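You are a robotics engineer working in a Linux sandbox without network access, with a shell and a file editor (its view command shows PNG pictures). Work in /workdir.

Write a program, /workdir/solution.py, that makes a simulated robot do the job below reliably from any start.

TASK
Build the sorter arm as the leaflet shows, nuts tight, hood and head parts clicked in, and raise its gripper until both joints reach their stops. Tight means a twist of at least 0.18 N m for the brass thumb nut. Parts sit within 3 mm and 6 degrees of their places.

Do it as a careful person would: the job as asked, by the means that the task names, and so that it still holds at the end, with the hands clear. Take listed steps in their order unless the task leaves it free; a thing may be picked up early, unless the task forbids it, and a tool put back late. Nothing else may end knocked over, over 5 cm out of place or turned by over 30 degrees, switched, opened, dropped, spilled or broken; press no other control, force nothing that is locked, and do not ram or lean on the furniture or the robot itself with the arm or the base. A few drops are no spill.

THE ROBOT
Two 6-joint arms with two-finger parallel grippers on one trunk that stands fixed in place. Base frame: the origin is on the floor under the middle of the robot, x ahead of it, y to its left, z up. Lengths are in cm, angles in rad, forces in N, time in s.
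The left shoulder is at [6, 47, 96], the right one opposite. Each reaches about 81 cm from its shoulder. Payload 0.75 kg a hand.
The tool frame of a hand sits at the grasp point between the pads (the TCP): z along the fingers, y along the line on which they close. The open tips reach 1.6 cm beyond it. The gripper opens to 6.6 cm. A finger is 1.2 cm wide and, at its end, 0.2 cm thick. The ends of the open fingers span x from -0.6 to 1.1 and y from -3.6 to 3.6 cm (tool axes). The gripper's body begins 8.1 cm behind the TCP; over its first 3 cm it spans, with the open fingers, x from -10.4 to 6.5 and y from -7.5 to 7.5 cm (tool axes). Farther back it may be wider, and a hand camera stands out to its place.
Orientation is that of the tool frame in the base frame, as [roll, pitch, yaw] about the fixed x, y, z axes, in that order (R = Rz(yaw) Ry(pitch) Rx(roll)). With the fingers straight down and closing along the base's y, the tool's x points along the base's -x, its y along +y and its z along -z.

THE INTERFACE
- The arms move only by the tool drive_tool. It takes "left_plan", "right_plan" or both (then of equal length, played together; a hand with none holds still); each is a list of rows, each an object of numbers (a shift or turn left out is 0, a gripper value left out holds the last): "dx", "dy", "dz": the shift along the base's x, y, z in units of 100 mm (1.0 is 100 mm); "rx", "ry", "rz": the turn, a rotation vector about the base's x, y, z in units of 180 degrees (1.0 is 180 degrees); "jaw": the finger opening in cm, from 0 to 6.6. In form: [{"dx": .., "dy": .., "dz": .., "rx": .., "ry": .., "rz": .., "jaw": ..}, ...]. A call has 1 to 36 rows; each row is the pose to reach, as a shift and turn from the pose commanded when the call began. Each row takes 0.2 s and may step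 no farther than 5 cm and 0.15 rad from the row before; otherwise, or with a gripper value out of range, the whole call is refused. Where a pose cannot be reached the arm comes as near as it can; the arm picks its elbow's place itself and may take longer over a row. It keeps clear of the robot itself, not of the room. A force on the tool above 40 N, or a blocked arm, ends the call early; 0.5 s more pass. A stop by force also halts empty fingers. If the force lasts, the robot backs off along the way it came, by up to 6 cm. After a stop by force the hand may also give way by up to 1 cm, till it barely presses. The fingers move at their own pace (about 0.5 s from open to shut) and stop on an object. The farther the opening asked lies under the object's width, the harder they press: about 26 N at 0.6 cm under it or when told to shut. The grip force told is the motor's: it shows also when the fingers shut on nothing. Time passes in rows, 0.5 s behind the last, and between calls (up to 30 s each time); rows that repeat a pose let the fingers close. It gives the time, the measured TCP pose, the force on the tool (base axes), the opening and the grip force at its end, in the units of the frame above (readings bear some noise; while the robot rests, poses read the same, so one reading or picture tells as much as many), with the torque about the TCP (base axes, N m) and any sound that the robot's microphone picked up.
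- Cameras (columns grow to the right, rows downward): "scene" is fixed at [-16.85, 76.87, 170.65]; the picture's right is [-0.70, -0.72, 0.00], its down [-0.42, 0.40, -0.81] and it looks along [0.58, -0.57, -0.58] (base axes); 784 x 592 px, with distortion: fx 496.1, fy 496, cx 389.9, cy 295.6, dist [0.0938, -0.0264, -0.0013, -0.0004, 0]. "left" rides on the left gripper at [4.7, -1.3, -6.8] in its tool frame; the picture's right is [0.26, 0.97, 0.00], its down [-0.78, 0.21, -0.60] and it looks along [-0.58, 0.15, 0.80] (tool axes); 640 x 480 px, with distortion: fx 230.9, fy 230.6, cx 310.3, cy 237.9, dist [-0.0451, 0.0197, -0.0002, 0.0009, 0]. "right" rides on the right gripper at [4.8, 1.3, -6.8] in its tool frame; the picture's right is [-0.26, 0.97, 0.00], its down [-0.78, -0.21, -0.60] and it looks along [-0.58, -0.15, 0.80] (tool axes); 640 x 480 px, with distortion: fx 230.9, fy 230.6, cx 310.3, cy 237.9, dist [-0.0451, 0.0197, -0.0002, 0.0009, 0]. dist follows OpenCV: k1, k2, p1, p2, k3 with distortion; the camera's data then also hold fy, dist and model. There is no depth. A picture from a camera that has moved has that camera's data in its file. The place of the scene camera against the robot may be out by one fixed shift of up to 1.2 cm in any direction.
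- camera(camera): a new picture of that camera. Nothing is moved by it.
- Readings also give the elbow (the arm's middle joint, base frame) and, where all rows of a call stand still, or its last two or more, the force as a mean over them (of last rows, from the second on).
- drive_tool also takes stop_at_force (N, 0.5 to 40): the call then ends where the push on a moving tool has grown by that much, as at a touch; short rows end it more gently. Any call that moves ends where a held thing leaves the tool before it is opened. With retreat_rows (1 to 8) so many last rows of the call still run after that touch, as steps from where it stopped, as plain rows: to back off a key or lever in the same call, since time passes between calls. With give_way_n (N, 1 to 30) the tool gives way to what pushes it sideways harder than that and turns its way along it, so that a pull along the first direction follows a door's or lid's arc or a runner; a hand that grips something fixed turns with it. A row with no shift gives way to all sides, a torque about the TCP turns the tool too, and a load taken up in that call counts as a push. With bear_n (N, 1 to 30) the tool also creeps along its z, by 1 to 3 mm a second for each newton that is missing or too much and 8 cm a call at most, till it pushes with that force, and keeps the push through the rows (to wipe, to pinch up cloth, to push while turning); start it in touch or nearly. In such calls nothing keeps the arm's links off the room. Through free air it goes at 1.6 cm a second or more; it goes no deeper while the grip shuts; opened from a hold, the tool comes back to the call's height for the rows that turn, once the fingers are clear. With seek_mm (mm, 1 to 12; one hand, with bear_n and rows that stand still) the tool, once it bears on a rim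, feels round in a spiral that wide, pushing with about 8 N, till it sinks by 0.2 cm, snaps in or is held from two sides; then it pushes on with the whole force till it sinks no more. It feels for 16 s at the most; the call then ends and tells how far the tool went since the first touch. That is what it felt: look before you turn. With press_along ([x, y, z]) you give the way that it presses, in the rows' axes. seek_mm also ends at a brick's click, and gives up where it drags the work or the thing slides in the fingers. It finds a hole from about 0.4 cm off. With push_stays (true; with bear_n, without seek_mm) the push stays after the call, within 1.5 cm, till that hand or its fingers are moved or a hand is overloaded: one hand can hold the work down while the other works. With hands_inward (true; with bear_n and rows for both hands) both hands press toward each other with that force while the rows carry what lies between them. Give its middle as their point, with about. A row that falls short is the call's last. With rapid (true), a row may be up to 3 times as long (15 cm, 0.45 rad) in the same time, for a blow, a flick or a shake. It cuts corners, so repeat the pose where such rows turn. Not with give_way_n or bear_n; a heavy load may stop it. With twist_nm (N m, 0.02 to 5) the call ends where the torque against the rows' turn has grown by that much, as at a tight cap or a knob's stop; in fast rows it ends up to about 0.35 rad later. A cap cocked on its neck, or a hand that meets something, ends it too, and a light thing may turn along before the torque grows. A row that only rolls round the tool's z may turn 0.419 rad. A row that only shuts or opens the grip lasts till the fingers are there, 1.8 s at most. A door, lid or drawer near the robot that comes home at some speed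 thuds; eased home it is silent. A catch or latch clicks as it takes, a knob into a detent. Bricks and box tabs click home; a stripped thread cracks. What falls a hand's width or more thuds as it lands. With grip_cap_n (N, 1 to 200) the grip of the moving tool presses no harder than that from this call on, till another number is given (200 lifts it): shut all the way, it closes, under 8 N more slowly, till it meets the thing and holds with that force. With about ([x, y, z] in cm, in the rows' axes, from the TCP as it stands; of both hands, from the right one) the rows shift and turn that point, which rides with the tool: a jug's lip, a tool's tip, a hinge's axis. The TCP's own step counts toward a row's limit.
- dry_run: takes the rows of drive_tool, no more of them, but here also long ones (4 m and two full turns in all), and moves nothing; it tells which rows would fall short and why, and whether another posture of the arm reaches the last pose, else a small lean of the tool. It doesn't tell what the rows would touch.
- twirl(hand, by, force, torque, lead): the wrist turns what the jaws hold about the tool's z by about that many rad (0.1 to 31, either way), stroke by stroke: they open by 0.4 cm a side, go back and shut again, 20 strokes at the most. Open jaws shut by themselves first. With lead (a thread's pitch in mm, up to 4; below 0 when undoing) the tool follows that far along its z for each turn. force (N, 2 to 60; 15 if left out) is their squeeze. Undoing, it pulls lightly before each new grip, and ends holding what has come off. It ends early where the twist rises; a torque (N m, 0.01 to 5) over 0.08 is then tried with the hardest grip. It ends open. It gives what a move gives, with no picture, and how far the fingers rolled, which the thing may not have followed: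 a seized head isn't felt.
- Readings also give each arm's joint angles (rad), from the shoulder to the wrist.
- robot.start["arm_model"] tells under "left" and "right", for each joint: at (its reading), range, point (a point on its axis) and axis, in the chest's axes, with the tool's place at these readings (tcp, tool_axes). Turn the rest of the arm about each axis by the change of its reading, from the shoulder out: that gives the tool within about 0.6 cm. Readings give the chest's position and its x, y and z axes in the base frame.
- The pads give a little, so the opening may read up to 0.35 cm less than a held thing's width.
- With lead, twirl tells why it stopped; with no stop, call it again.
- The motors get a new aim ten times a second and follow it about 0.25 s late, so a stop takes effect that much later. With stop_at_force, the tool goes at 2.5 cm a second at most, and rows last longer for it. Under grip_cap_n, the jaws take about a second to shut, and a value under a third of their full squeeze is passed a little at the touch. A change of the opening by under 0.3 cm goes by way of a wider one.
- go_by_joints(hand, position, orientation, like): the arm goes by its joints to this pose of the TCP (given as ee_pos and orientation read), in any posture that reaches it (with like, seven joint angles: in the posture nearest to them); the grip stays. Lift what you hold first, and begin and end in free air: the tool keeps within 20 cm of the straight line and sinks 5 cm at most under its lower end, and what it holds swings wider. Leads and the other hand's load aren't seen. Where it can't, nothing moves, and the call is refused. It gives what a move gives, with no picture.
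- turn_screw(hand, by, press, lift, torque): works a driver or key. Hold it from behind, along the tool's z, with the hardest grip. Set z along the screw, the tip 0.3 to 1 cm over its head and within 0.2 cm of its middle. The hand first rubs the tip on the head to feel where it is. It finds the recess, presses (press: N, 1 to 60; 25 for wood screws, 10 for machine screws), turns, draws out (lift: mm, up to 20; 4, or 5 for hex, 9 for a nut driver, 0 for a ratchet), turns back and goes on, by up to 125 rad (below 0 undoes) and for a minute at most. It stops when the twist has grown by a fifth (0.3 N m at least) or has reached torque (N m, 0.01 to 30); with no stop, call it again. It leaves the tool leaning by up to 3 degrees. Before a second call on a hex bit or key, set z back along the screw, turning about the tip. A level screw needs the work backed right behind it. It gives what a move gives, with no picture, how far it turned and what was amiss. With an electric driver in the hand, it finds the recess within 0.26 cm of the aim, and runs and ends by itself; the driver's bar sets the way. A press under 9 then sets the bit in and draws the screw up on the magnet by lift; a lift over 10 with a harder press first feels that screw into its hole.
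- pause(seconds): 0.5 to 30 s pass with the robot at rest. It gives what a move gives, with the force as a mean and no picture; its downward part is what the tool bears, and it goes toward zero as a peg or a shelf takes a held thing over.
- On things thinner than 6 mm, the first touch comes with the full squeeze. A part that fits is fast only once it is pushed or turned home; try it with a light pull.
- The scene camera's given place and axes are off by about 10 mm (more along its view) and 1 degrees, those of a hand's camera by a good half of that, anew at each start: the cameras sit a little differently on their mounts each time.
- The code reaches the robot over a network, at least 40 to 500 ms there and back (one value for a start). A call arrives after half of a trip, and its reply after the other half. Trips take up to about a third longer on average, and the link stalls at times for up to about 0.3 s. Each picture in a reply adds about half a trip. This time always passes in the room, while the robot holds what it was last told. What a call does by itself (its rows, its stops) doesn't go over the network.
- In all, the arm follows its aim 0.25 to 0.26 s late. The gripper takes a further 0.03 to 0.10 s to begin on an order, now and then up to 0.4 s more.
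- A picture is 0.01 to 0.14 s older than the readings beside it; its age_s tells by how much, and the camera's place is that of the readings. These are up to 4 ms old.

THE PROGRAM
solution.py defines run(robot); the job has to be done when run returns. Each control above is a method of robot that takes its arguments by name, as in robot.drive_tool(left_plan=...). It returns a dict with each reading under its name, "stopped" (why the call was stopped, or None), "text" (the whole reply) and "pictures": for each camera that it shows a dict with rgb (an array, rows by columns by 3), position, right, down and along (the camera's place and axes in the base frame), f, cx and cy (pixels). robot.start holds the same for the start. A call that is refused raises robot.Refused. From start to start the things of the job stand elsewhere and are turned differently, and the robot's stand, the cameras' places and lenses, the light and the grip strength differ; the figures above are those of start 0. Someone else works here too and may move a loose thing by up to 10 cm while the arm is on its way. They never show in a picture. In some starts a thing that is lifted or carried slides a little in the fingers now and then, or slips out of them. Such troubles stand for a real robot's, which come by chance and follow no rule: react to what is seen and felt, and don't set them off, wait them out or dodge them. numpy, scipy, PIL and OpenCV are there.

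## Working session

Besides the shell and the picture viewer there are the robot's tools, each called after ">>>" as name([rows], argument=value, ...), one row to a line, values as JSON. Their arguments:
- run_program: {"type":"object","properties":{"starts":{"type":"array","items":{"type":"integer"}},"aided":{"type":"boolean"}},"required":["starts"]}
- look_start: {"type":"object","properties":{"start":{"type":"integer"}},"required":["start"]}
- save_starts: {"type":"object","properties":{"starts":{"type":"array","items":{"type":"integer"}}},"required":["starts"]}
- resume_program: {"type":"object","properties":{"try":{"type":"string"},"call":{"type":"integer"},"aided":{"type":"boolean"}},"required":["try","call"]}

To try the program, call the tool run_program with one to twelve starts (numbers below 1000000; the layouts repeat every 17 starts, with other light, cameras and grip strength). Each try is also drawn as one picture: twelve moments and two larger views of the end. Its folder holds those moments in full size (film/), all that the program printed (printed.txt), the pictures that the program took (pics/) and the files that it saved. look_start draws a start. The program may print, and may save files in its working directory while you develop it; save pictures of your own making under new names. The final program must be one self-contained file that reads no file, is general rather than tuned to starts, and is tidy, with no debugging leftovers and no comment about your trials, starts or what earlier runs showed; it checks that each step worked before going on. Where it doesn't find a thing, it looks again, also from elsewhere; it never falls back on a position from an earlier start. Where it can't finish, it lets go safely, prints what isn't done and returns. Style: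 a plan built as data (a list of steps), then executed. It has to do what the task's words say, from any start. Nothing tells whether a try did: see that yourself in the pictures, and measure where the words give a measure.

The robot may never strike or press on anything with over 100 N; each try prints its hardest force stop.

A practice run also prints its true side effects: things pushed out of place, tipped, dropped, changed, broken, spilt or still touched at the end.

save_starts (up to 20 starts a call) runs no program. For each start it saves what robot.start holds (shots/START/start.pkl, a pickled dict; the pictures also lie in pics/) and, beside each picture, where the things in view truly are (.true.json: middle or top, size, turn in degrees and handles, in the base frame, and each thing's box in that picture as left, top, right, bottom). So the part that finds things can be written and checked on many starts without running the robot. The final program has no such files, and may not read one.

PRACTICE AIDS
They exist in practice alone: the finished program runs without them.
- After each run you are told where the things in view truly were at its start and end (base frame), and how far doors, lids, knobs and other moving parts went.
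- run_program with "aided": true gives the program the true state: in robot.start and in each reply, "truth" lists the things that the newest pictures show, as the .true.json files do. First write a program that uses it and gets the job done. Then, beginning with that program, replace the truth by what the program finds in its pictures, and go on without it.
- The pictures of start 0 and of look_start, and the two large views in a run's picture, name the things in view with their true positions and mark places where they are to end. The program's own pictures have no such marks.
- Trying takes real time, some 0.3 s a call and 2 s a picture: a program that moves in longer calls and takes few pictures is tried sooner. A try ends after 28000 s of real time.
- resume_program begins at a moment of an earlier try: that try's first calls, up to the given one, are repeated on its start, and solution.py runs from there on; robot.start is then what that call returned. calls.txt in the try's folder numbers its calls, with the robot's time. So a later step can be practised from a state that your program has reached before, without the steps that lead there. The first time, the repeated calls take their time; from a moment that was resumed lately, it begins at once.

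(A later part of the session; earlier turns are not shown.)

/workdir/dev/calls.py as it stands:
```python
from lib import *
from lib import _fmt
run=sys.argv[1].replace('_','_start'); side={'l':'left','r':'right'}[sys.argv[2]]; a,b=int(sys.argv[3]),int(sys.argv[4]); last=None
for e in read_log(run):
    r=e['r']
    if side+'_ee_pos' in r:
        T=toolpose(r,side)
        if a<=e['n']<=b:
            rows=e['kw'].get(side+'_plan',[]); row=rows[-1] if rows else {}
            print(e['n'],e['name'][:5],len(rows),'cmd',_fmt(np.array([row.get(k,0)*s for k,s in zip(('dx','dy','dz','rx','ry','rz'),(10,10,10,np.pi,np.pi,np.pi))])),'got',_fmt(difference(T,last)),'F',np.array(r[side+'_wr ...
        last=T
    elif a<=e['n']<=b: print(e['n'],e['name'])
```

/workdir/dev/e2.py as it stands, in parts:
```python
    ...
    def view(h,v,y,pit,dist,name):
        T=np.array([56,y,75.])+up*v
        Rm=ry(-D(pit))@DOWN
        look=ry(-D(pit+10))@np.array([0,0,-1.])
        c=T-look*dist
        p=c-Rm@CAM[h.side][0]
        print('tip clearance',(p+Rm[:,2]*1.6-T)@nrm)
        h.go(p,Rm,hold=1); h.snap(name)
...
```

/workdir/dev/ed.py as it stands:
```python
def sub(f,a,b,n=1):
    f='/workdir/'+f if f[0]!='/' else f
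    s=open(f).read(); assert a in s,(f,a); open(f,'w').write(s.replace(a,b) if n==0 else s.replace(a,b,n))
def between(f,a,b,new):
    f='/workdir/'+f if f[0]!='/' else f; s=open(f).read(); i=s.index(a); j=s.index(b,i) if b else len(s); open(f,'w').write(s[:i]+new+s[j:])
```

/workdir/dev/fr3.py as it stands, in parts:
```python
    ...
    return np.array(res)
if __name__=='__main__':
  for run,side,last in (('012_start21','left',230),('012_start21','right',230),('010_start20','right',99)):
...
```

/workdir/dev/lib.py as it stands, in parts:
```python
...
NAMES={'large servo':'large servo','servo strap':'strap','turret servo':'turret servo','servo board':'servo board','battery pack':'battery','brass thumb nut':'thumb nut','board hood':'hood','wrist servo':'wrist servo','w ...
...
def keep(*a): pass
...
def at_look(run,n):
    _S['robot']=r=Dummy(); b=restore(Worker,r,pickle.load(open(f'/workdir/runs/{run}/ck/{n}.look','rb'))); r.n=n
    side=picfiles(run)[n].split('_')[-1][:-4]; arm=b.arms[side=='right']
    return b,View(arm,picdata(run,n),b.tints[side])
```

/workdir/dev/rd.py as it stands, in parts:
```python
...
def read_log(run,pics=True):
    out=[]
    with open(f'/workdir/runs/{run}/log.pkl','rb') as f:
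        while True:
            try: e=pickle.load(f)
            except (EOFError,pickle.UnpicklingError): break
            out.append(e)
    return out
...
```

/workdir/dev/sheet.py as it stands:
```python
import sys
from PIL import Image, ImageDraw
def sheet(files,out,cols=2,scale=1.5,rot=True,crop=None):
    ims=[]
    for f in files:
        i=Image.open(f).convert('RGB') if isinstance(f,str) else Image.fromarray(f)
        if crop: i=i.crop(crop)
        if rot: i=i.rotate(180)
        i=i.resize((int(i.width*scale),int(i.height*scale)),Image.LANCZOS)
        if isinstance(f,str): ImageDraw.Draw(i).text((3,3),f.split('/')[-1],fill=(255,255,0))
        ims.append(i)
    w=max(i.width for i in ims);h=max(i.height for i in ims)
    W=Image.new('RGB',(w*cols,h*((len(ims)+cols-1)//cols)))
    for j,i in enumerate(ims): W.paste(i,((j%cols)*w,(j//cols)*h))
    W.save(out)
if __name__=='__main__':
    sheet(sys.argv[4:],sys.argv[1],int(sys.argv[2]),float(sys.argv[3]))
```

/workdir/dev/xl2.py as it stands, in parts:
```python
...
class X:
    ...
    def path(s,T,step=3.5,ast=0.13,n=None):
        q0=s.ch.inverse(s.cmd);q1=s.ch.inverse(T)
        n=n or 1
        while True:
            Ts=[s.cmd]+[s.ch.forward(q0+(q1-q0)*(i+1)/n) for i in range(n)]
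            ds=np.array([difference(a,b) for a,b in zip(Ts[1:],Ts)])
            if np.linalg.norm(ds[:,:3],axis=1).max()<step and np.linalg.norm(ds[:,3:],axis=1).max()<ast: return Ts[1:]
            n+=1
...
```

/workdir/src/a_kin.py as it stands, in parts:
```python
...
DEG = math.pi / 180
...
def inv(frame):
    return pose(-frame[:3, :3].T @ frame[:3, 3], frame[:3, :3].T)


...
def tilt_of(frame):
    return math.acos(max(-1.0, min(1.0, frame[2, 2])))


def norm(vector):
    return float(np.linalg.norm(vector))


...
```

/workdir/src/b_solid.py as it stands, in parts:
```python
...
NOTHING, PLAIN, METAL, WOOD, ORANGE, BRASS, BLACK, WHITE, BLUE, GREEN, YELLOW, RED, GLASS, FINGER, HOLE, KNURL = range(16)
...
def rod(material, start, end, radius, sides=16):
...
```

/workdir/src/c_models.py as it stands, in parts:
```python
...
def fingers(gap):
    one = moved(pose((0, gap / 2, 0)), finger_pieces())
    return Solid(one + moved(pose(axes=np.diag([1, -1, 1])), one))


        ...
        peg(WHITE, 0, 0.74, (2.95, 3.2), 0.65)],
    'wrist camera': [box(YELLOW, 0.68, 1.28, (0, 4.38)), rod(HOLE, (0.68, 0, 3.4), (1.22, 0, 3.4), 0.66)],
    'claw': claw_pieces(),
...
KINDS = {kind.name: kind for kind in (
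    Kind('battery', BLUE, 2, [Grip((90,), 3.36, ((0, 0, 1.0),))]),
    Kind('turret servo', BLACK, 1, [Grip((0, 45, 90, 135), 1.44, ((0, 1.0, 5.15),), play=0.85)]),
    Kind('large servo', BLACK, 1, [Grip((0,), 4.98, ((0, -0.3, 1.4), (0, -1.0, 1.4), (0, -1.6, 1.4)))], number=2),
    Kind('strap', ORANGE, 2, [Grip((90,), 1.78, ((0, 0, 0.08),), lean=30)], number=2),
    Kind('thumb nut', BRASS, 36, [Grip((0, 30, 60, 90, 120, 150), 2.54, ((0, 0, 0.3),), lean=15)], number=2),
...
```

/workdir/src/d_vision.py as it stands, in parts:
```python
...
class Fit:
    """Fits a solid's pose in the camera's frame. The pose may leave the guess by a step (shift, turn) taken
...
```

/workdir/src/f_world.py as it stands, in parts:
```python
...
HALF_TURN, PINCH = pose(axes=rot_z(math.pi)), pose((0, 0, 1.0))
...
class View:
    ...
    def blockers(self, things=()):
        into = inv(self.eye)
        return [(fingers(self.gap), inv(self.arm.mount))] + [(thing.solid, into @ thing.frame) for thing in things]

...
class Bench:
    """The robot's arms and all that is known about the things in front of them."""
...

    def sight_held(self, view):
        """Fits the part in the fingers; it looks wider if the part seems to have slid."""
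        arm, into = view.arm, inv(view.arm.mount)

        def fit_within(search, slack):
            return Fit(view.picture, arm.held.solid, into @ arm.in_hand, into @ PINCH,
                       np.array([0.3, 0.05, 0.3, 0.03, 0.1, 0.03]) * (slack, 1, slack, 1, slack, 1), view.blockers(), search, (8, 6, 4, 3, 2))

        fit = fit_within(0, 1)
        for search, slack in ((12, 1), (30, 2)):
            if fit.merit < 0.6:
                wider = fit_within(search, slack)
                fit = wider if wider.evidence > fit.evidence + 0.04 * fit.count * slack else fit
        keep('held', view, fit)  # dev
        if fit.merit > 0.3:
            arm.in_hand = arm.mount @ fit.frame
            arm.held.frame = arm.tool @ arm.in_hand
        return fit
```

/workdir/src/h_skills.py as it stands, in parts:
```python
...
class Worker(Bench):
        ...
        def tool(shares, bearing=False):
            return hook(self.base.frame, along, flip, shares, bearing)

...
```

View /workdir/v/a.png

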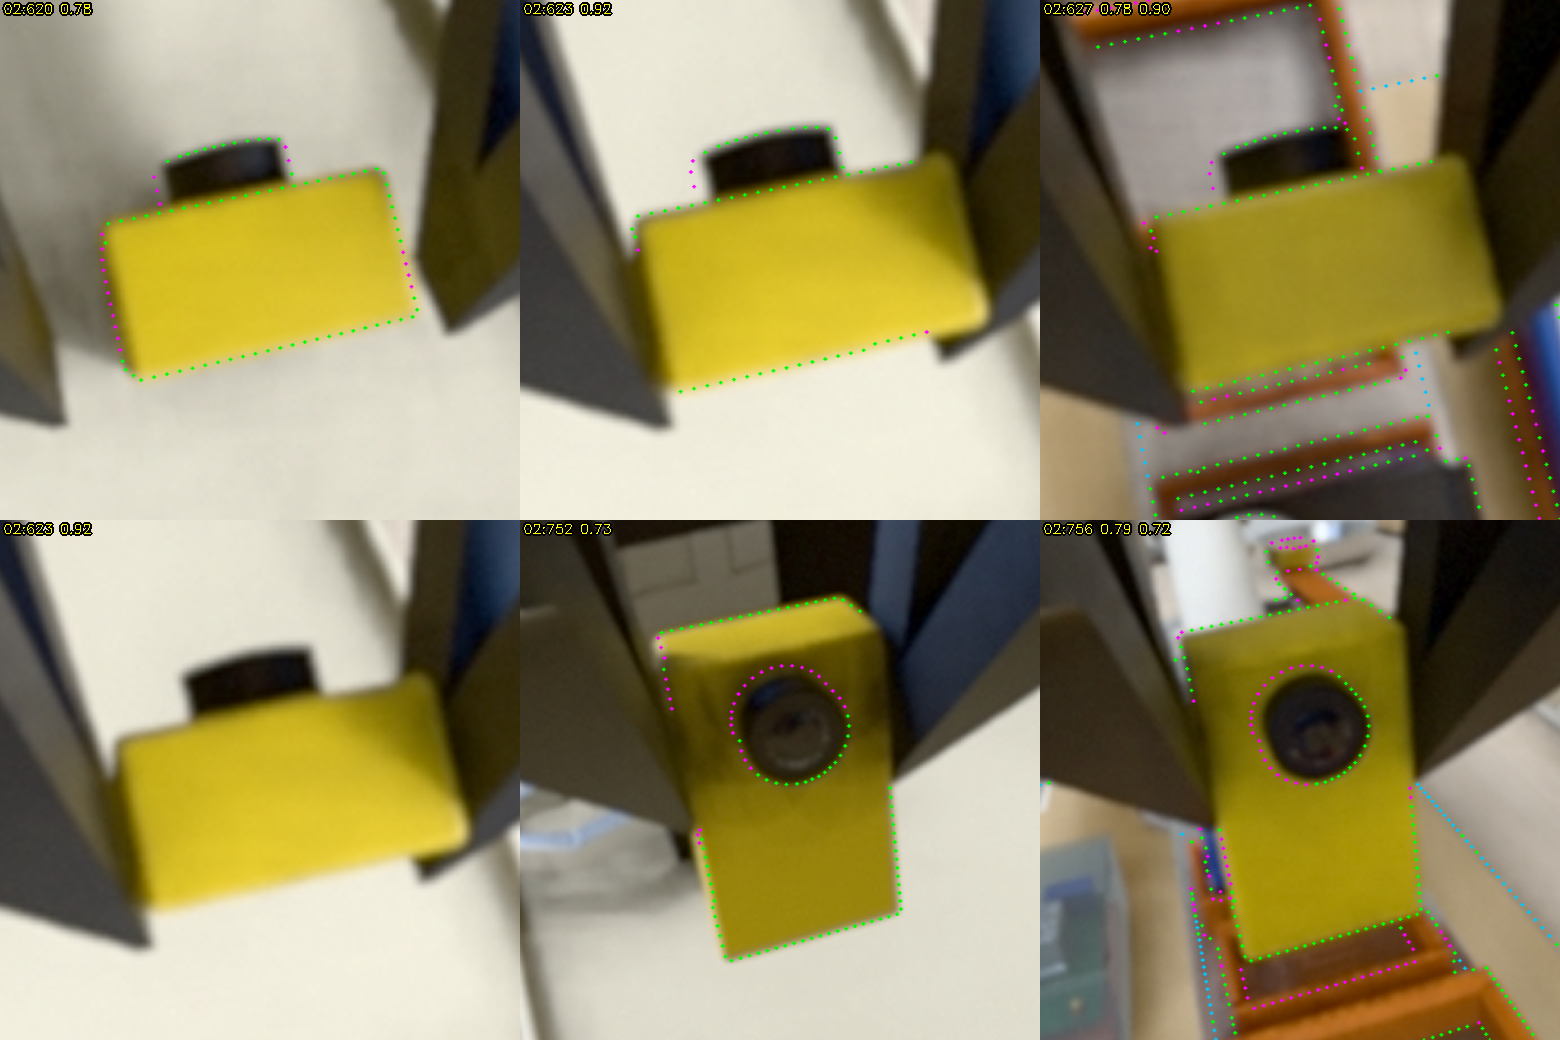

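```bash
cd /workdir/dev; cat > st1.py <<'E'
import re,sys,glob
# per placement: kind, grasp, touches
for f in sorted(glob.glob(f'/workdir/runs/{sys.argv[1]}_start*/notes.txt')):
    cur=None; out=[]
    for line in open(f):
        m=re.match(r'(\d+) ([a-z ]+) (left|right) (-?\d+/-?\d+) ([\d.]+) ?(relay)?',line)
        if m and not line.split()[1] in('press','spin','lift'):
            cur=[f'{m[1]} {m[2]} {m[3][0]} {m[4]}{" R" if m[6] else ""}:']; out.append(cur)
        m=re.match(r'\d+ +touch \S+ (\S+) \[(\S+) (\S+) (\S+)\|.*T\[(\S+) (\S+) (\S+)\|t(\d+)',line)
        if m and cur: cur.append(f'({m[2]},{m[3]},{m[4]}|{m[5]},{m[6]},{m[7]} t{m[8]})')
    print(f.split('/')[-2])
    for c in out:
        if len(sys.argv)>2 and sys.argv[2] in c[0] or len(sys.argv)==2 and len(c)>(4 if 'nut' in c[0] else 2): print('  ',' '.join(c[:6]),len(c)-1)
    print('   first-time:',sum(len(c)==(4 if 'nut' in c[0] else 2) for c in out),'of',sum(len(c)>1 for c in out))
E
python st1.py 022
```

```text
022_start100
   first-time: 0 of 0
022_start101
   45 turret servo l 90/-6: (0.3,-4.3,1.3|0.5,1.0,0.0 t1) (0.1,-0.1,-0.9|0.5,1.0,0.0 t1) 2
   first-time: 13 of 14
022_start102
   22 turret servo r -90/-20 R: (-4.0,0.4,-4.2|-4.6,-2.0,0.0 t1) (-1.1,0.2,-4.1|-2.6,-3.0,0.0 t1) 2
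   53 turret servo l -0/20: (0.3,0.7,16.5|1.5,1.0,17.0 t6) (0.6,0.7,16.5|0.5,1.0,17.0 t6) (2.3,1.1,16.9|1.5,1.0,17.0 t6) (1.1,1.0,16.9|0.5,1.0,17.0 t6) (-2.0,0.3,6.1|-2.5,1.0,5.0 t6) 7
   120 battery r -0/-10: (-1.0,0.6,7.3|-1.6,1.0,6.0 t1) (-1.2,0.0,1.6|-0.6,0.0,1.0 t1) 2
   202 strap l -0/20: (1.2,3.1,10.4|0.5,2.8,10.5 t2) (0.4,0.8,-0.3|-0.5,0.8,-0.5 t1) 2
   612 wrist camera r 180/30: (-1.1,0.1,6.7|-1.1,0.5,6.2 t6) (-1.0,2.2,5.0|-1.1,2.5,6.2 t6) (-0.0,0.9,5.5|0.9,1.5,6.2 t6) (-1.7,0.2,7.7|-1.1,0.5,9.2 t7) (-2.9,3.0,6.8|-2.1,3.5,5.2 t7) 12
   764 claw r 180/30: (-0.2,1.2,7.7|-2.3,2.0,6.0 t1) (-0.2,1.2,7.8|-2.3,2.0,6.0 t1) (0.2,0.2,2.7|-1.3,1.0,0.0 t0) (0.5,0.0,11.4|-1.3,1.0,8.0 t2) (-0.1,0.7,2.5|-1.1,0.8,0.0 t0) 7
   first-time: 10 of 16
022_start103
   114 large servo l -90/10: (2.1,2.6,22.8|1.0,2.0,23.6 t8) (0.8,-0.1,-0.8|0.0,-0.0,0.6 t7) 2
   148 large servo l 90/3: (-0.3,1.3,9.2|-0.5,2.0,9.5 t1) (0.2,0.7,-0.3|-0.5,2.0,0.5 t1) 2
   247 thumb nut l -120/-6: (0.3,0.9,4.8|-1.0,-1.2,6.0 t2) (0.7,1.2,-0.8|1.0,-0.2,0.0 t0) (1.1,-0.3,0.0|1.0,-0.2,0.0 t0) (1.0,-0.3,0.4|-0.0,-1.2,0.0 t0) 4
   first-time: 5 of 8
022_start104
   47 turret servo l 135/0: (4.0,-3.1,0.2|0.5,1.0,0.0 t1) (3.8,-2.9,0.8|0.5,1.0,0.0 t0) (0.6,0.0,17.5|1.5,1.0,16.0 t1) (0.8,-0.2,17.4|1.5,1.0,16.0 t1) (3.5,-2.1,0.1|0.5,1.0,0.0 t1) 12
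   619 wrist servo r 180/3: (-1.2,0.2,6.5|-1.0,2.0,5.0 t2) (0.5,-0.6,1.0|0.0,1.0,0.0 t1) 2
   645 wrist camera r -0/0: (-0.3,0.4,3.9|-1.1,2.0,4.0 t0) (0.2,0.2,0.9|-1.1,2.0,3.0 t0) 2
   672 claw r -0/0: (-0.6,0.3,7.3|-2.3,3.0,6.0 t2) (-0.5,0.3,7.2|-2.3,3.0,6.0 t2) (0.5,-0.4,1.2|-1.3,2.0,0.0 t1) 3
   first-time: 11 of 15
022_start105
   60 turret servo l -45/35: (1.0,0.9,15.4|1.5,1.0,16.0 t0) (0.4,0.2,-0.8|0.5,0.0,0.0 t0) 2
   121 large servo l -90/0: (0.4,2.1,9.0|-0.5,2.0,9.5 t1) (0.2,0.8,8.7|-0.5,-0.0,9.5 t2) (0.4,2.3,8.9|0.5,2.0,9.5 t2) (-0.1,0.3,0.2|-0.5,-0.0,0.5 t2) 4
   first-time: 8 of 10
022_start106
   44 turret servo l -90/-15: (-0.2,-0.4,13.8|0.5,1.0,16.0 t7) (-0.1,1.2,-0.9|0.5,1.0,0.0 t1) 2
   845 claw r -0/0: (0.1,0.5,4.0|-2.3,1.0,3.0 t2) (0.5,0.1,1.3|-1.3,0.0,0.0 t1) 2
   first-time: 13 of 15
022_start107
   48 turret servo l 135/0: (4.5,-2.5,-0.2|0.5,1.0,0.0 t1) (4.7,-2.0,-1.1|0.5,1.0,0.0 t0) (4.8,-3.0,-0.4|0.5,1.0,0.0 t1) (0.7,0.3,11.7|0.5,1.0,12.0 t1) (4.4,-2.1,-1.0|-0.5,1.0,0.0 t1) 12
   271 large servo l -90/10: (0.7,1.2,18.8|-0.3,1.0,19.3 t10) (1.2,0.0,-0.3|0.7,-0.0,0.3 t10) 2
   1332 wrist servo r 180/20: (0.1,1.1,6.1|-1.6,1.1,6.0 t4) (0.1,0.9,6.1|-1.5,0.1,6.0 t4) (1.2,0.5,4.2|0.5,0.3,4.0 t4) 3
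   first-time: 11 of 14
```

```bash
cd /workdir/dev; cat > hs.py <<'E'
from lib import *
import re
# held sequences: (run, kind, grasp, [look numbers])
def sequences(batch):
    out=[]
    for d in sorted(glob.glob(f'/workdir/runs/{batch}_start*')):
        run=os.path.basename(d); cur=None
        for line in open(d+'/notes.txt'):
            m=re.match(r'(\d+) ([a-z ]+) (left|right) (-?\d+/-?\d+)',line)
            if m and m[2] in KINDS: cur=dict(run=run,kind=m[2],grasp=m[3][0]+m[4],at=[],looks=[],tags=[]); out.append(cur)
            m=re.match(r'(\d+) +(held|see|touch|at) ',line)
            if m and cur:
                if m[2]=='at': cur['at'].append(int(m[1]))
                else: cur['looks'].append(int(m[1])); cur['tags'].append(m[2])
    return [s for s in out if s['looks']]
if __name__=='__main__':
    S=[s for s in sequences(sys.argv[1]) if s['kind']==sys.argv[2]]
    print(' '.join(f"{s['run'].replace('start','')}:{s['looks'][int(sys.argv[3])]}" for s in S))
    print([s['grasp'] for s in S],file=sys.stderr)
E
python show.py 400 $(python hs.py 022 "turret servo" 0)
```

```text
['r-0/0', 'l90/-6', 'r-90/-20', 'l-0/20', 'r-90/-10', 'l135/-25', 'r45/30', 'l135/0', 'l90/0', 'r-90/0', 'l-45/35', 'r-0/0', 'l-90/-15', 'r45/40', 'l135/0', 'l180/0']
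```

View /workdir/v/a.png

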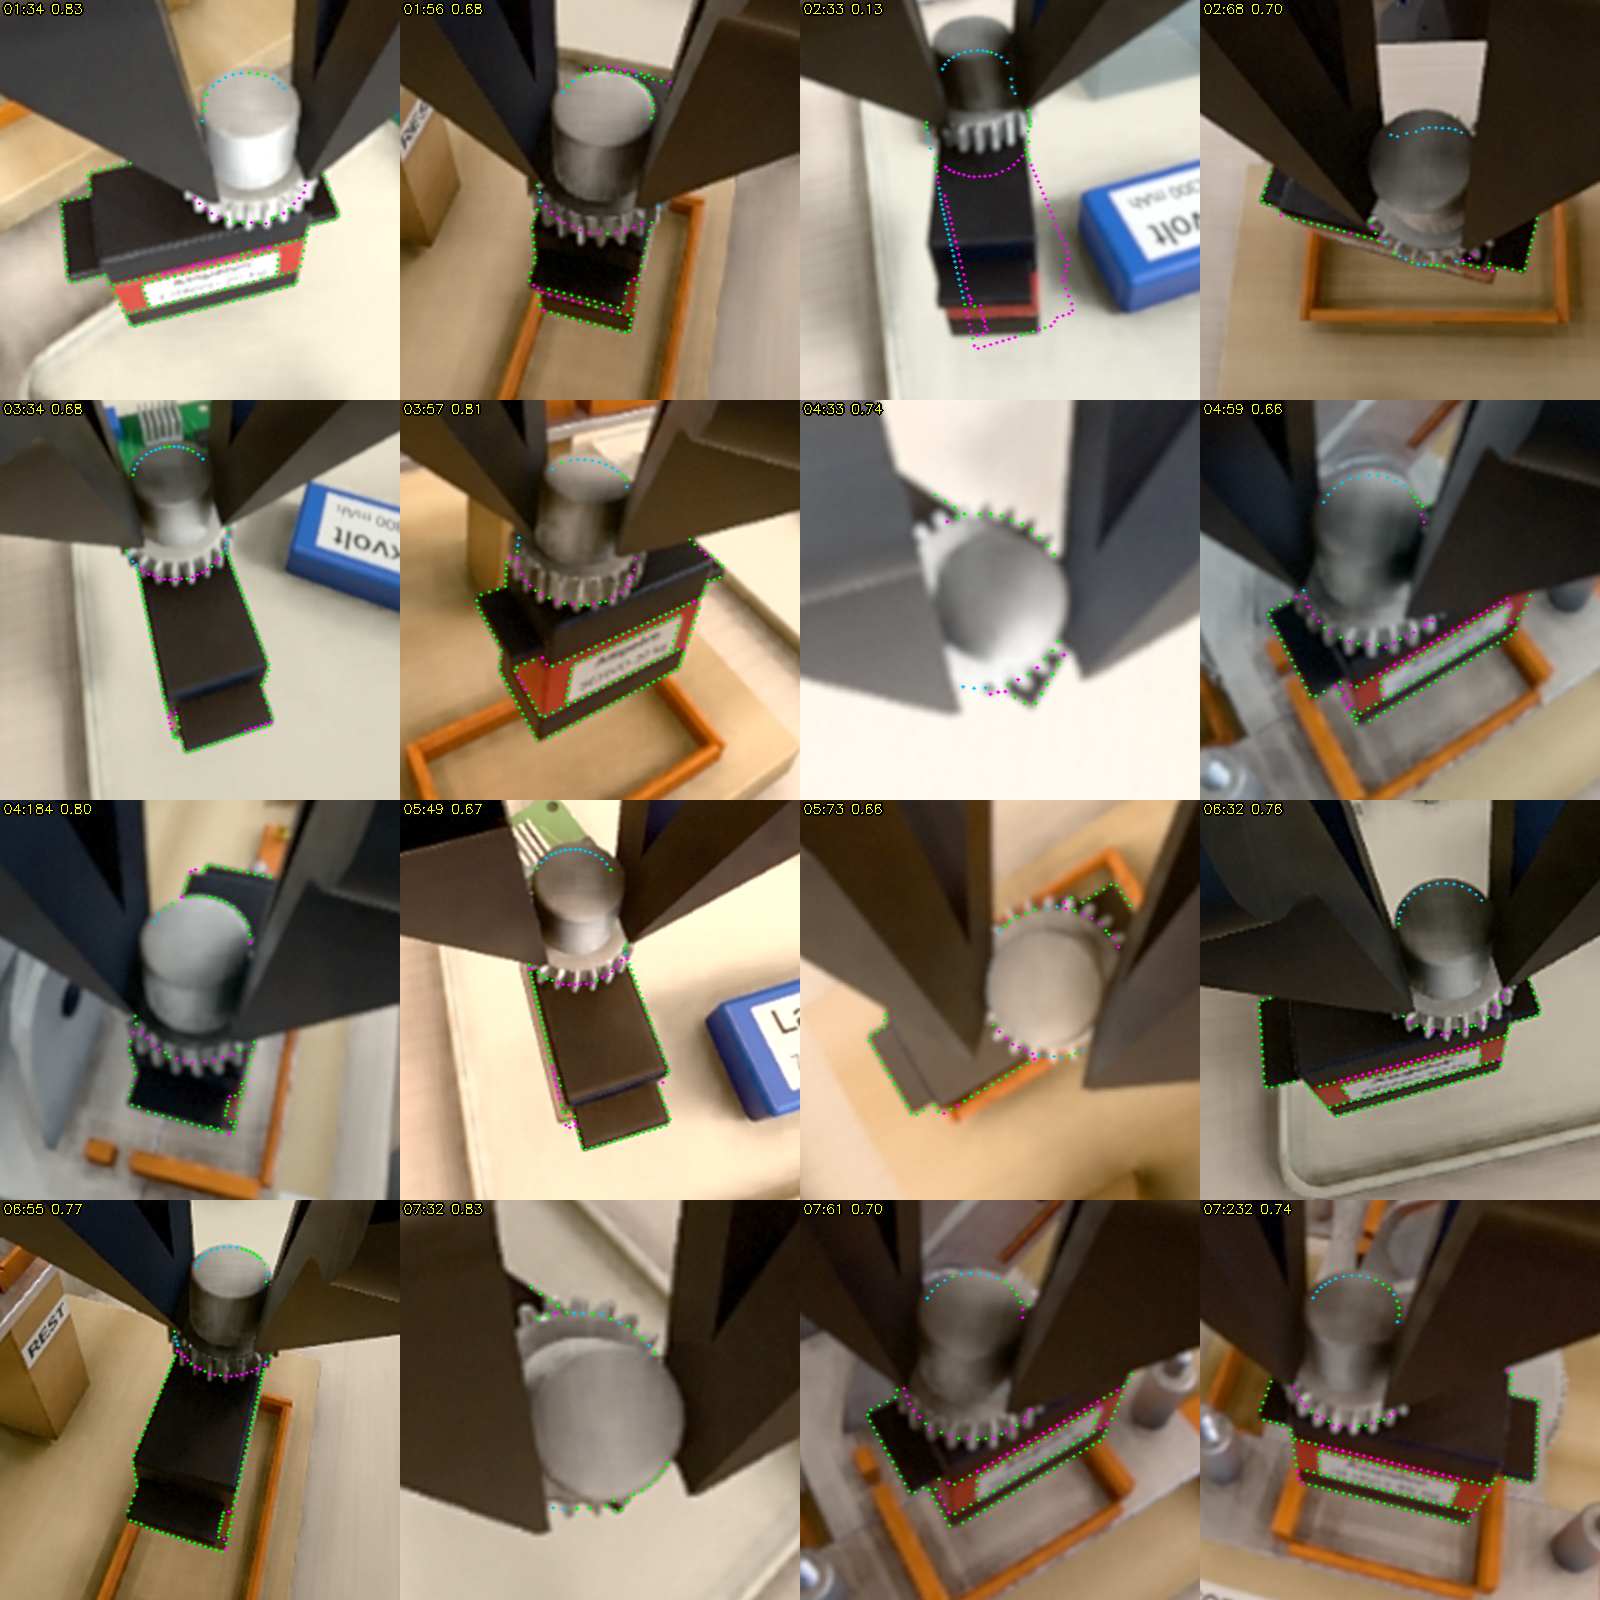

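```bash
cd /workdir/dev; cat > he.py <<'E'
from hs import *
from lib import _S,_truth
import lib
def truths(run):
    return {e['n']:e['r'].get('truth') for e in read_log(run) if e['name']=='camera'}
TR=functools.lru_cache(None)(truths)
def evaluate(s,method,maxn=9):
    state={}; rows=[]
    for n,tag in list(zip(s['looks'],s['tags']))[:maxn]:
        b,v=at_look(s['run'],n); arm=v.arm
        if not arm.held: break
        if not state: state=dict(in_hand=arm.in_hand,gripped=arm.in_hand)
        arm.in_hand,arm.gripped=state['in_hand'],state['gripped']
        fit=method(b,v)
        state=dict(in_hand=arm.in_hand,gripped=arm.gripped)
        T=[t for t in TR(s['run'])[n] if NAMES.get(t['name'])==s['kind']]
        if not T: continue
        f=arm.tool@arm.in_hand
        t=min(T,key=lambda t:norm(np.array(t['centre'])-f[:3,3]))
        rows.append((n,tag,fit.merit,tilt_of(f)/DEG,t.get('tilt',0),getattr(fit,'level',0)))
    return rows
if __name__=='__main__':
    for s in sequences(sys.argv[1]):
        if len(sys.argv)>2 and s['kind'] not in sys.argv[2]: continue
        rows=evaluate(s,Bench.sight_held)
        print(s['run'][-3:],s['looks'][0],s['kind'],s['grasp'],' '.join(f"{r[1][0]}{r[2]:.2f}{'*'*r[5]}:{r[3]:.0f}/{r[4]}" for r in rows),flush=True)
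E
python - <<'E'
import sys; sys.path.insert(0,'/workdir/dev')
from ed import *
between('src/f_world.py','    def sight_held(self, view):',None,'''    def sight_held(self, view):
        """Fits the part in the fingers. It stays close to how it was gripped unless the picture shows that it slid."""
        arm, into = view.arm, inv(view.arm.mount)

        def fit_within(search, shift, turn):
            spread = shift, 0.05, shift, min(turn, 0.03), turn, max(0.03, 0.5 * turn)
            return Fit(view.picture, arm.held.solid, into @ arm.gripped, into @ PINCH, spread, view.blockers(), search, (8, 6, 4, 3, 2))

        fit = firm = fit_within(0, 0.15, 0.008)
        for search, shift, turn in ((0, 0.3, 0.1), (12, 0.3, 0.1), (30, 0.6, 0.25)):
            if fit.merit < (0.6 if search else 0.85):
                wider = fit_within(search, shift, turn)
                fit = wider if wider.evidence > fit.evidence + 0.1 * fit.count + 3 else fit
        keep('held', view, fit)  # dev
        fit.level = int(fit is not firm)  # dev
        if fit.merit > 0.3:
            arm.in_hand = arm.mount @ fit.frame
            arm.held.frame = arm.tool @ arm.in_hand
            if fit is not firm:
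                arm.gripped = arm.in_hand
        return fit
''')
sub('src/c_models.py',"rod(HOLE, (0.68, 0, 3.4), (1.22, 0, 3.4), 0.66)","rod(HOLE, (0.68, 0, 3.4), (1.25, 0, 3.4), 0.56)")
E
time python he.py 022 > /tmp/he1.txt; cat /tmp/he1.txt
```

```text
101 34 turret servo r-0/0 h0.84:0/1 s0.60:0/1 s0.45:1/1 t0.37:1/1
101 56 turret servo l90/-6 h0.68:0/1 s0.47:1/1 s0.49:1/1 t0.44:1/1 s0.51:5/5 s0.50:1/0 s0.62*:1/1 t0.55:1/1
101 96 battery r-0/-3 h1.00:1/0 s1.00:1/0 s0.99:0/1 t0.80:1/1
101 120 large servo l90/3 h0.79:1/0 s0.87:0/1 s0.87:1/1 t0.72:1/2
101 145 large servo l90/3 h0.78:1/0 s0.85:1/2 s0.83:0/1 t0.67:1/1
101 167 strap l-0/0 h0.88:1/0 s0.85:1/1 s0.87:1/1 t0.84:1/1
101 193 strap l-0/0 h0.90:0/0 s0.85:1/1 s0.87:1/1 t0.82:1/1
101 217 thumb nut l-0/0 h0.72:0/1 s0.71:1/1 s0.70:1/0 t0.70:0/0 t0.73:1/0 t0.74:0/0
101 349 thumb nut l-0/6 h0.73:0/0 s0.64:1/1 s0.61:1/1 t0.59:1/0 t0.66*:5/0 t0.73:4/0
101 484 servo board r90/25 h0.82:3/5 s0.80:0/2 s0.82:1/0 t0.74:1/0
101 508 hood r180/30 h0.99:0/0 s0.73:7/7 s0.75:7/7 t0.85:7/7
101 542 wrist servo r180/3 h0.93:1/0 s0.76:0/1 s0.81:1/1 t0.60:1/1
101 567 wrist camera r-0/0 h0.75:1/0 s0.83*:2/1 s0.82:2/0 t0.82*:1/0
101 589 claw r-0/0 h0.93:1/0 s0.86:1/1 s0.86:1/1 t0.78:1/1
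102 33 turret servo r-90/-20 h0.64*:1/2 s0.69:1/1 s0.65:1/2 t0.63:1/1 s0.65:1/1 t0.67:1/1
102 68 turret servo l-0/20 h0.54:0/1 s0.58:6/6 s0.59:5/5 t0.55:6/6 s0.64:6/6 t0.68*:7/6 s0.64:6/6 t0.60:6/6 s0.70:6/6
102 131 battery r-0/-10 h1.00:1/0 s0.97:1/1 s0.97:0/1 t0.98:0/1 s0.98:1/2 t0.81:1/1
102 161 large servo l90/-3 h0.87:1/0 s0.86:0/1 s0.86:0/1 t0.64:0/2
102 186 large servo l90/3 h0.85:1/0 s0.81:1/2 s0.80:0/1 t0.64:0/1
102 212 strap l-0/20 h0.91:0/0 s0.86:0/0 s0.87:1/1 t0.94:1/2 s0.90:3/1 t0.82:4/1
102 245 strap l-0/0 h0.88:0/0 s0.77:1/1 s0.74:1/1 t0.68:1/0
102 268 thumb nut l-0/0 h0.76:0/0 s0.59:1/1 s0.59:2/1 t0.61:2/0 t0.48:2/0 t0.47:1/0
102 378 thumb nut l-0/0 h0.67:1/1 s0.65:1/1 s0.69:1/1 t0.67:1/0 t0.55:2/0 t0.61:1/0
102 516 servo board r180/20 h0.73:12/13 s0.69:1/2 s0.72:1/1 t0.73:1/1
102 539 servo board l90/25 h0.66:0/0 s0.70:1/1 s0.65:1/0 t0.70:0/0
102 560 hood r180/30 h0.96:1/0 s0.58:7/8 s0.68:8/8 t0.69:7/7
102 595 wrist servo r90/40 h0.70:1/0 s0.82:1/1 s0.78:1/1 s0.81:2/2 t0.79:2/2
102 623 wrist camera r180/30 h0.84:0/0 s0.77:5/6 s0.79:5/5 t0.95*:4/6 s0.88:4/6 t0.97:4/6 s0.93:4/6 s0.91:4/5 t0.86:4/6
102 752 wrist camera r-0/-30 h0.75:1/1 s0.73:3/4 s0.87*:2/4 t0.55:1/3
102 774 claw r180/30 h0.91:0/0 s0.88:0/0 s0.88:1/1 t0.83:1/1 s0.84:1/1 t0.83:1/1 s0.79:1/1 t0.72:1/0 s0.78:1/3
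103 34 turret servo r-90/-10 h0.71:0/0 s0.71:1/1 s0.79:1/1 t0.75:2/0
103 57 turret servo l135/-25 h0.81:0/0 s0.71:0/0 s0.68:1/1 t0.42:1/1
103 83 battery r-0/-3 h0.97:1/0
103 100 battery r180/6 h0.99:1/0 s0.99:1/2 s0.94:0/0 t0.89:0/0
103 126 large servo l-90/10 h0.91:1/0 s0.82:7/7 s0.82:7/7 t0.84:8/8 s0.77:7/7 t0.83:7/7
103 158 large servo l90/3 h0.90:1/0 s0.83:1/2 s0.84:0/1 t0.80:0/1 s0.84:0/1 t0.74:1/1
103 192 strap l-0/30 h0.95:0/0 s0.94:1/1 s0.92:1/1 t0.89:1/0
103 220 strap l-0/0 h0.93:0/0 s0.77:1/1 s0.85:0/0 t0.82:1/1
103 257 thumb nut l-120/-6 h0.73:0/0 s0.74:1/1 s0.71:3/3 t0.72:2/2 s0.75:3/3 t0.70:2/0 t0.61:9/0 t0.64:8/0
104 33 turret servo r45/30 h0.76:0/0 s0.68:0/0 s0.54:1/1 s0.59:4/3 t0.70*:1/3
104 59 turret servo l135/0 h0.66:0/0 s0.63:0/1 s0.60:0/0 t0.50*:9/1 s0.64*:6/8 s0.58:1/1 t0.33:2/0 s0.58:6/7 s0.55:0/1
104 184 turret servo l90/0 h0.79:1/1 s0.65:0/1 s0.72:1/1 t0.65:1/1
104 210 battery r-0/-3 h0.86:0/0 s0.97:1/0 s0.96:0/1 t0.85:0/1
104 234 large servo l-90/10 h0.92:1/0 s0.84:4/4 s0.77:4/4 t0.81:5/4
104 260 large servo l90/3 h0.88:1/0 s0.80:0/1 s0.81:0/1 t0.76:0/1
104 287 strap l-0/20 h0.95:0/0 s0.91:1/1 s0.92:1/2 t0.83:1/1
104 311 strap l-0/0 h0.92:1/1 s0.83:2/2 s0.82:2/3 t0.74:3/3
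104 335 thumb nut l-0/0 h0.71:0/1 s0.60:2/2 s0.64*:1/2 s0.69:1/3 t0.66:1/0 t0.75:2/0 t0.75:1/0
104 451 thumb nut l-0/0 h0.82:0/2 s0.63:2/3 s0.59:1/2 t0.55:2/0 t0.70:2/0 t0.69:2/0
104 572 servo board r90/25 h0.76:1/0 s0.63:2/1 s0.68*:0/1 t0.61:0/1
104 597 hood r180/30 h0.98:1/0 s0.70:8/7 s0.78:8/8 t0.87:8/7
104 629 wrist servo r180/3 h0.70:1/0 s0.71:2/4 s0.66:1/1 t0.60:1/2 s0.63:2/1 t0.46:1/1
104 655 wrist camera r-0/0 h0.80:0/0 s0.69:1/0 s0.78:0/0 t0.82:0/0 s0.78:0/0 t0.79*:2/0
104 683 claw r-0/0 h0.82:0/0 s0.79:1/1 s0.84:1/1 t0.81:1/2 s0.83:1/2 t0.84:1/2 s0.83:1/2 t0.78:1/1
105 49 turret servo r-90/0 h0.56:0/0 s0.73:3/4 s0.76:2/3 t0.74:2/0
105 73 turret servo l-45/35 h0.63:1/1 s0.75:1/1 s0.61:1/1 t0.77:1/0 s0.58:1/0 t0.74:1/0
105 107 battery r-0/-3 h0.88:0/0 s0.80:0/0 s0.80:0/0 t0.80:0/0
105 132 large servo l-90/0 h0.90:1/0 s0.74:0/1 s0.74:0/2 t0.91:0/1 s0.74:1/2 t0.78:0/2 s0.72:0/2 t0.92:0/2 s0.77:1/2
105 177 large servo l-90/0 h0.93:1/0 s0.86:0/1 s0.84:0/1 t0.84:0/1
105 202 strap l-0/6 h0.88:1/0 s0.84:0/1 s0.82:0/1 t0.82:0/0
105 229 strap l-0/0 h0.93:1/0 s0.81:0/0 s0.79:0/0 t0.74:0/0
105 252 thumb nut l-0/0 h0.73:0/0 s0.53:1/1 s0.53:2/2 s0.52:1/1 t0.52:2/0 t0.62:2/0 t0.64:1/0
105 406 thumb nut l-0/0 h0.71:0/2 s0.55:2/2 s0.56:2/1 t0.55:2/0 t0.58:2/0 t0.59:2/0
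105 572 servo board r90/25 h0.81:16/16 s0.30:0/1 s0.31:1/0 t0.29:0/0
106 32 turret servo r-0/0 h0.76:0/1 s0.76:0/0 s0.77:0/0 t0.72:1/1
106 55 turret servo l-90/-15 h0.72:1/0 s0.74:1/1 s0.72:1/1 s0.72:5/5 s0.70:1/2 t0.73:7/7 s0.70:9/9 s0.72:1/1 t0.69:1/1
106 100 battery r-0/-3 h1.00:1/0 s0.98:1/0 s0.96:1/1 t0.83:0/1
106 122 large servo l-90/0 h0.93:2/0 s0.78:1/1 s0.76:0/1 t0.87*:2/1
106 146 large servo l90/3 h0.88:1/0 s0.81:1/1 s0.87:1/1 t0.81:0/1
106 172 strap l-0/0 h0.91:1/0
106 189 strap l180/0 h0.93:0/0
106 205 strap l-0/0 h0.95:0/0
106 222 strap l180/0 h0.93:0/0 s0.90:1/1 s0.91:1/1 t0.87:1/1
106 248 strap l-0/0 h0.90:0/0
106 264 strap l180/0 h0.89:0/0 s0.76:1/1 s0.78:1/1 t0.71:1/1
106 288 thumb nut l-0/0 h0.71:0/0 s0.56:1/1 s0.61:2/2 t0.56:2/0 t0.63:2/0 t0.66:2/0
106 579 thumb nut l-0/0 h0.56:1/1 s0.58:1/1 s0.57:2/1 s0.55:1/1 t0.57:1/0 t0.62:1/0 t0.64:1/0
106 726 servo board r180/0 h0.87:3/3 s0.79:1/1 s0.81:1/0 t0.80:1/1
106 749 servo board r90/25 h0.79:0/0 s0.79:0/0 s0.78:0/0 t0.74:0/1
106 770 hood r180/30 h0.97:1/0 s0.78:7/7 s0.75:7/8 t0.75:8/8
106 807 wrist servo r-0/0 h0.96:1/0 s0.99:0/2 s0.93:0/2 t0.92:0/1
106 831 wrist camera r-0/0 h0.89*:1/1 s0.89:1/0 s0.88:1/0 t0.85:1/0
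106 855 claw r-0/0 h0.97:0/0 s0.93*:0/2 s0.90:0/2 t0.90:0/2 s0.92:1/1 t0.88:0/1
107 32 turret servo r45/40 h0.65:0/1 s0.59:1/1 s0.70:2/2 s0.70:1/1 t0.52:1/0
107 61 turret servo l135/0 h0.71:1/0 s0.66:0/1 s0.65:1/1 t0.32:1/1 s0.68:7/7 s0.65:0/0 t0.32:0/0 s0.62:6/6 s0.66:1/1
107 232 turret servo l180/0 h0.73:0/0 s0.72:0/0 s0.70:0/0 t0.39:1/0
107 257 battery r-0/-3 h0.85:1/0 s0.85:0/1 s0.79:1/1 t0.78:1/1
107 282 large servo l-90/10 h0.84:1/0 s0.87:10/10 s0.84:11/10 t0.83:11/10 s0.87:11/11 t0.84:10/10
107 312 large servo l90/3 h0.85:2/0 s0.85:0/1 s0.82:0/1 s0.86:0/1 s0.82:0/1 s0.82:0/1 s0.82:0/1 s0.82:0/1 s0.84:0/1
107 383 strap l-0/30 h0.94:0/0 s0.85:0/1 s0.85:1/1 t0.83:0/1
107 408 strap l-0/0 h0.91:0/0
107 423 strap l180/0 h0.91:0/0 s0.70:0/1 s0.75:1/1 t0.75:1/0
107 455 thumb nut l30/10 h0.62:0/2 s0.39:1/3 s0.37:2/1 s0.37:3/2 t0.35:4/0 t0.19:16/0 t0.22:16/0
107 1135 thumb nut l-0/0 h0.82:0/0 s0.65:2/2 s0.59:1/1 t0.61:0/0 t0.78:1/0 t0.79:0/0
107 1251 servo board r-0/0 h0.81:0/0 s0.71:1/1 s0.69:1/0 s0.69:2/2 t0.76:3/2
107 1276 servo board r90/25 h0.85:0/0 s0.82:1/1 s0.83:0/0 t0.74:0/0
107 1297 hood r180/30 h0.89:1/0 s0.23:7/7 s0.31:4/4 s0.26:6/5 s0.28:7/6 t0.54*:8/6
107 1343 wrist servo r180/20 h0.78:0/0 s0.71:4/4 s0.78:3/4 t0.69:4/4 s0.68:4/4 t0.69:4/4 s0.77:3/3 t0.73:4/4 s0.83*:2/4
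real	0m38.881s
user	0m36.435s
sys	0m0.752s
```

```bash
cd /workdir/dev; python calls.py 022_100 l 28 34 | cut -c1-150;  python calls.py 022_100 r 28 34 | cut -c1-150; python - <<'E'
from lib import *
for run,ns in (('022_start100',range(26,40)),('022_start102',range(26,37))):
  for e in read_log(run):
    if e['n'] in ns:
        r=e['r']
        print(e['n'],e['name'],r.get('t'),r.get('heard'),r.get('stopped'),[r.get(s+k) for s in('left','right') for k in ('_finger_gap','_gripper_force')],[ (t['centre'],t['yaw'],t.get('tilt')) for t in r.get('truth',[]) if t['name']=='turret servo'])
E
cat ../runs/022_start100/printed.txt | head; grep -n "held" ../runs/022_start10*/notes.txt | grep -v MARK | awk '{print $NF}' | sort -n | uniq -c | tr '\n' ' '; python show.py 500 022_100:30:w 34:full 022_102:30:w
```

```text
28 drive 0 cmd [0.0 0.0 0.0|0.0 0.0 0.0] got [-0.1 0.1 -0.1|0.1 -0.1 -0.0] F [ 0.8 -1.1  0.5] g 6.6  
29 drive 0 cmd [0.0 0.0 0.0|0.0 0.0 0.0] got [-0.1 0.0 0.0|0.0 0.1 -0.0] F [ 0.8 -0.5  0. ] g 6.6  
30 drive 0 cmd [0.0 0.0 0.0|0.0 0.0 0.0] got [-0.1 0.1 0.0|0.0 0.0 0.0] F [ 0.5 -0.6  0.9] g 6.6  
31 camera
32 drive 0 cmd [0.0 0.0 0.0|0.0 0.0 0.0] got [-0.1 0.1 0.0|0.0 0.0 0.0] F [ 0.8 -0.5 -0.7] g 6.6 {'grip_cap_n': 200} 
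33 drive 0 cmd [0.0 0.0 0.0|0.0 0.0 0.0] got [0.0 0.0 0.0|0.0 0.0 0.0] F [ 1.5 -1.3  0.4] g 6.6  
34 camera
28 drive 5 cmd [-0.4 0.2 -2.9|0.0 0.1 -0.4] got [0.2 0.7 -2.1|0.5 -0.2 -0.6] F [ 0.6 -0.2  2.1] g 2.7  
29 drive 5 cmd [-0.7 -0.2 -0.6|-0.1 0.1 0.3] got [-1.3 -0.1 -1.3|-0.2 0.5 0.5] F [1.5 0.2 1.7] g 2.7  
30 drive 3 cmd [0.0 -0.1 -15.0|-0.0 -0.1 -0.0] got [0.0 -0.3 -15.0|0.1 -0.1 -0.1] F [1.1 0.2 1.8] g 2.7  
31 camera
32 drive 3 cmd [0.0 0.0 0.0|0.0 0.0 0.0] got [-0.2 -0.4 -0.4|-0.1 0.1 0.1] F [0.2 0.7 5.6] g 1.48 {'grip_cap_n': 200} 
33 drive 6 cmd [4.0 3.4 52.4|1.2 -1.1 0.1] got [-0.4 -0.8 39.7|0.2 -0.0 -0.1] F [-0.3 -0.1 -2.4] g 0.0  
34 camera
26 drive_tool 64.1 None None [6.6, 0.0, 2.7, 0.1] [([35.4, -20.6, 78.4], -146.0, 0)]
27 camera None None None [None, None, None, None] [([35.4, -20.6, 78.4], -146.0, 0)]
28 drive_tool 66.5 None None [6.6, 0.0, 2.7, 0.0] [([35.4, -20.6, 78.4], -146.0, 0)]
29 drive_tool 68.1 None None [6.6, 0.1, 2.7, 0.1] [([35.4, -20.6, 78.4], -146.0, 0)]
30 drive_tool 69.4 None None [6.6, 0.0, 2.7, 0.1] [([35.4, -20.6, 78.4], -146.0, 0)]
31 camera None None None [None, None, None, None] [([35.4, -20.6, 78.4], -146.0, 0)]
32 drive_tool 71.6 None None [6.6, 0.0, 1.48, 20.4] [([35.4, -20.6, 78.4], -146.0, 0)]
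33 drive_tool 73.4 None None [6.6, 0.1, 0.0, 16.3] [([38.0, -25.8, 78.1], -163.0, 75)]
34 camera None None None [None, None, None, None] [([38.0, -25.8, 78.1], -163.0, 75)]
35 drive_tool 76.5 None None [6.6, 0.2, 6.56, 0.1] [([38.0, -25.8, 78.1], -163.0, 75)]
36 camera None None None [None, None, None, None] [([38.0, -25.8, 78.1], -163.0, 75)]
37 drive_tool 80.8 None None [6.6, 0.0, 6.56, 0.0] [([38.0, -25.8, 78.1], -163.0, 75)]
38 camera None None None [None, None, None, None] [([38.0, -25.8, 78.1], -163.0, 75)]
39 drive_tool 85.1 None None [6.6, 0.0, 6.56, 0.1] [([38.0, -25.8, 78.1], -163.0, 75)]
26 drive_tool 77.8 None None [6.59, 0.1, 2.69, 0.1] [([46.5, -15.0, 78.4], -90.0, 0)]
27 camera None None None [None, None, None, None] [([46.5, -15.0, 78.4], -90.0, 0)]
28 drive_tool 81.2 None None [6.59, 0.1, 2.69, 0.1] [([46.5, -15.0, 78.4], -90.0, 0)]
29 drive_tool 82.7 None None [6.59, 0.0, 2.69, 0.0] [([46.5, -15.0, 78.4], -90.0, 0)]
30 camera None None None [None, None, None, None] [([46.5, -15.0, 78.4], -90.0, 0)]
31 drive_tool 85.7 None None [6.59, 0.1, 1.48, 32.9] [([46.9, -14.8, 78.4], -106.0, 2)]
32 drive_tool 88.0 None None [6.59, 0.0, 1.48, 33.0] [([46.9, -14.8, 82.2], -106.0, 2)]
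33 camera None None None [None, None, None, None] [([46.9, -14.8, 82.3], -106.0, 2)]
34 drive_tool 95.3 None None [6.59, 0.1, 1.48, 32.6] [([44.9, -0.2, 82.3], -14.0, 1)]
35 camera None None None [None, None, None, None] [([44.9, -0.3, 82.2], -14.0, 1)]
36 drive_tool 98.4 None None [6.59, 0.0, 1.48, 33.1] [([45.2, -0.4, 81.6], -14.0, 2)]
turret servo in its pocket: the turret servo slipped out of the fingers
turret servo in its pocket: the turret servo is not to be seen
turret servo in its pocket: the turret servo is not to be seen
turret servo in its pocket: the turret servo is not to be seen
turret servo in its pocket: the turret servo is not to be seen
turret servo in its pocket: the turret servo is not to be seen
turret servo in its pocket: the turret servo is not to be seen
turret servo in its pocket: the turret servo is not to be seen
      5 -0.14       6 -0.12       5 -0.11      12 -0.10       5 -0.09      10 -0.08       6 -0.07       6 -0.06      11 -0.05       8 -0.04       3 -0.03       3 -0.01       2 0.00      14 one       4 0.01       4 0.02       4 0.03       2 0.04       1 0.05       1 0.06 Traceback (most recent call last):
  File "/workdir/dev/show.py", line 9, in <module>
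    fs=[f for f in F if f['n']==n]; d=picdata(run,n); pic=Picture(d)
                                      ~~~~~~~^^^^^^^
  File "/workdir/dev/lib.py", line 124, in picdata
    f=picfiles(run)[n]
      ~~~~~~~~~~~~~^^^
KeyError: 30
```

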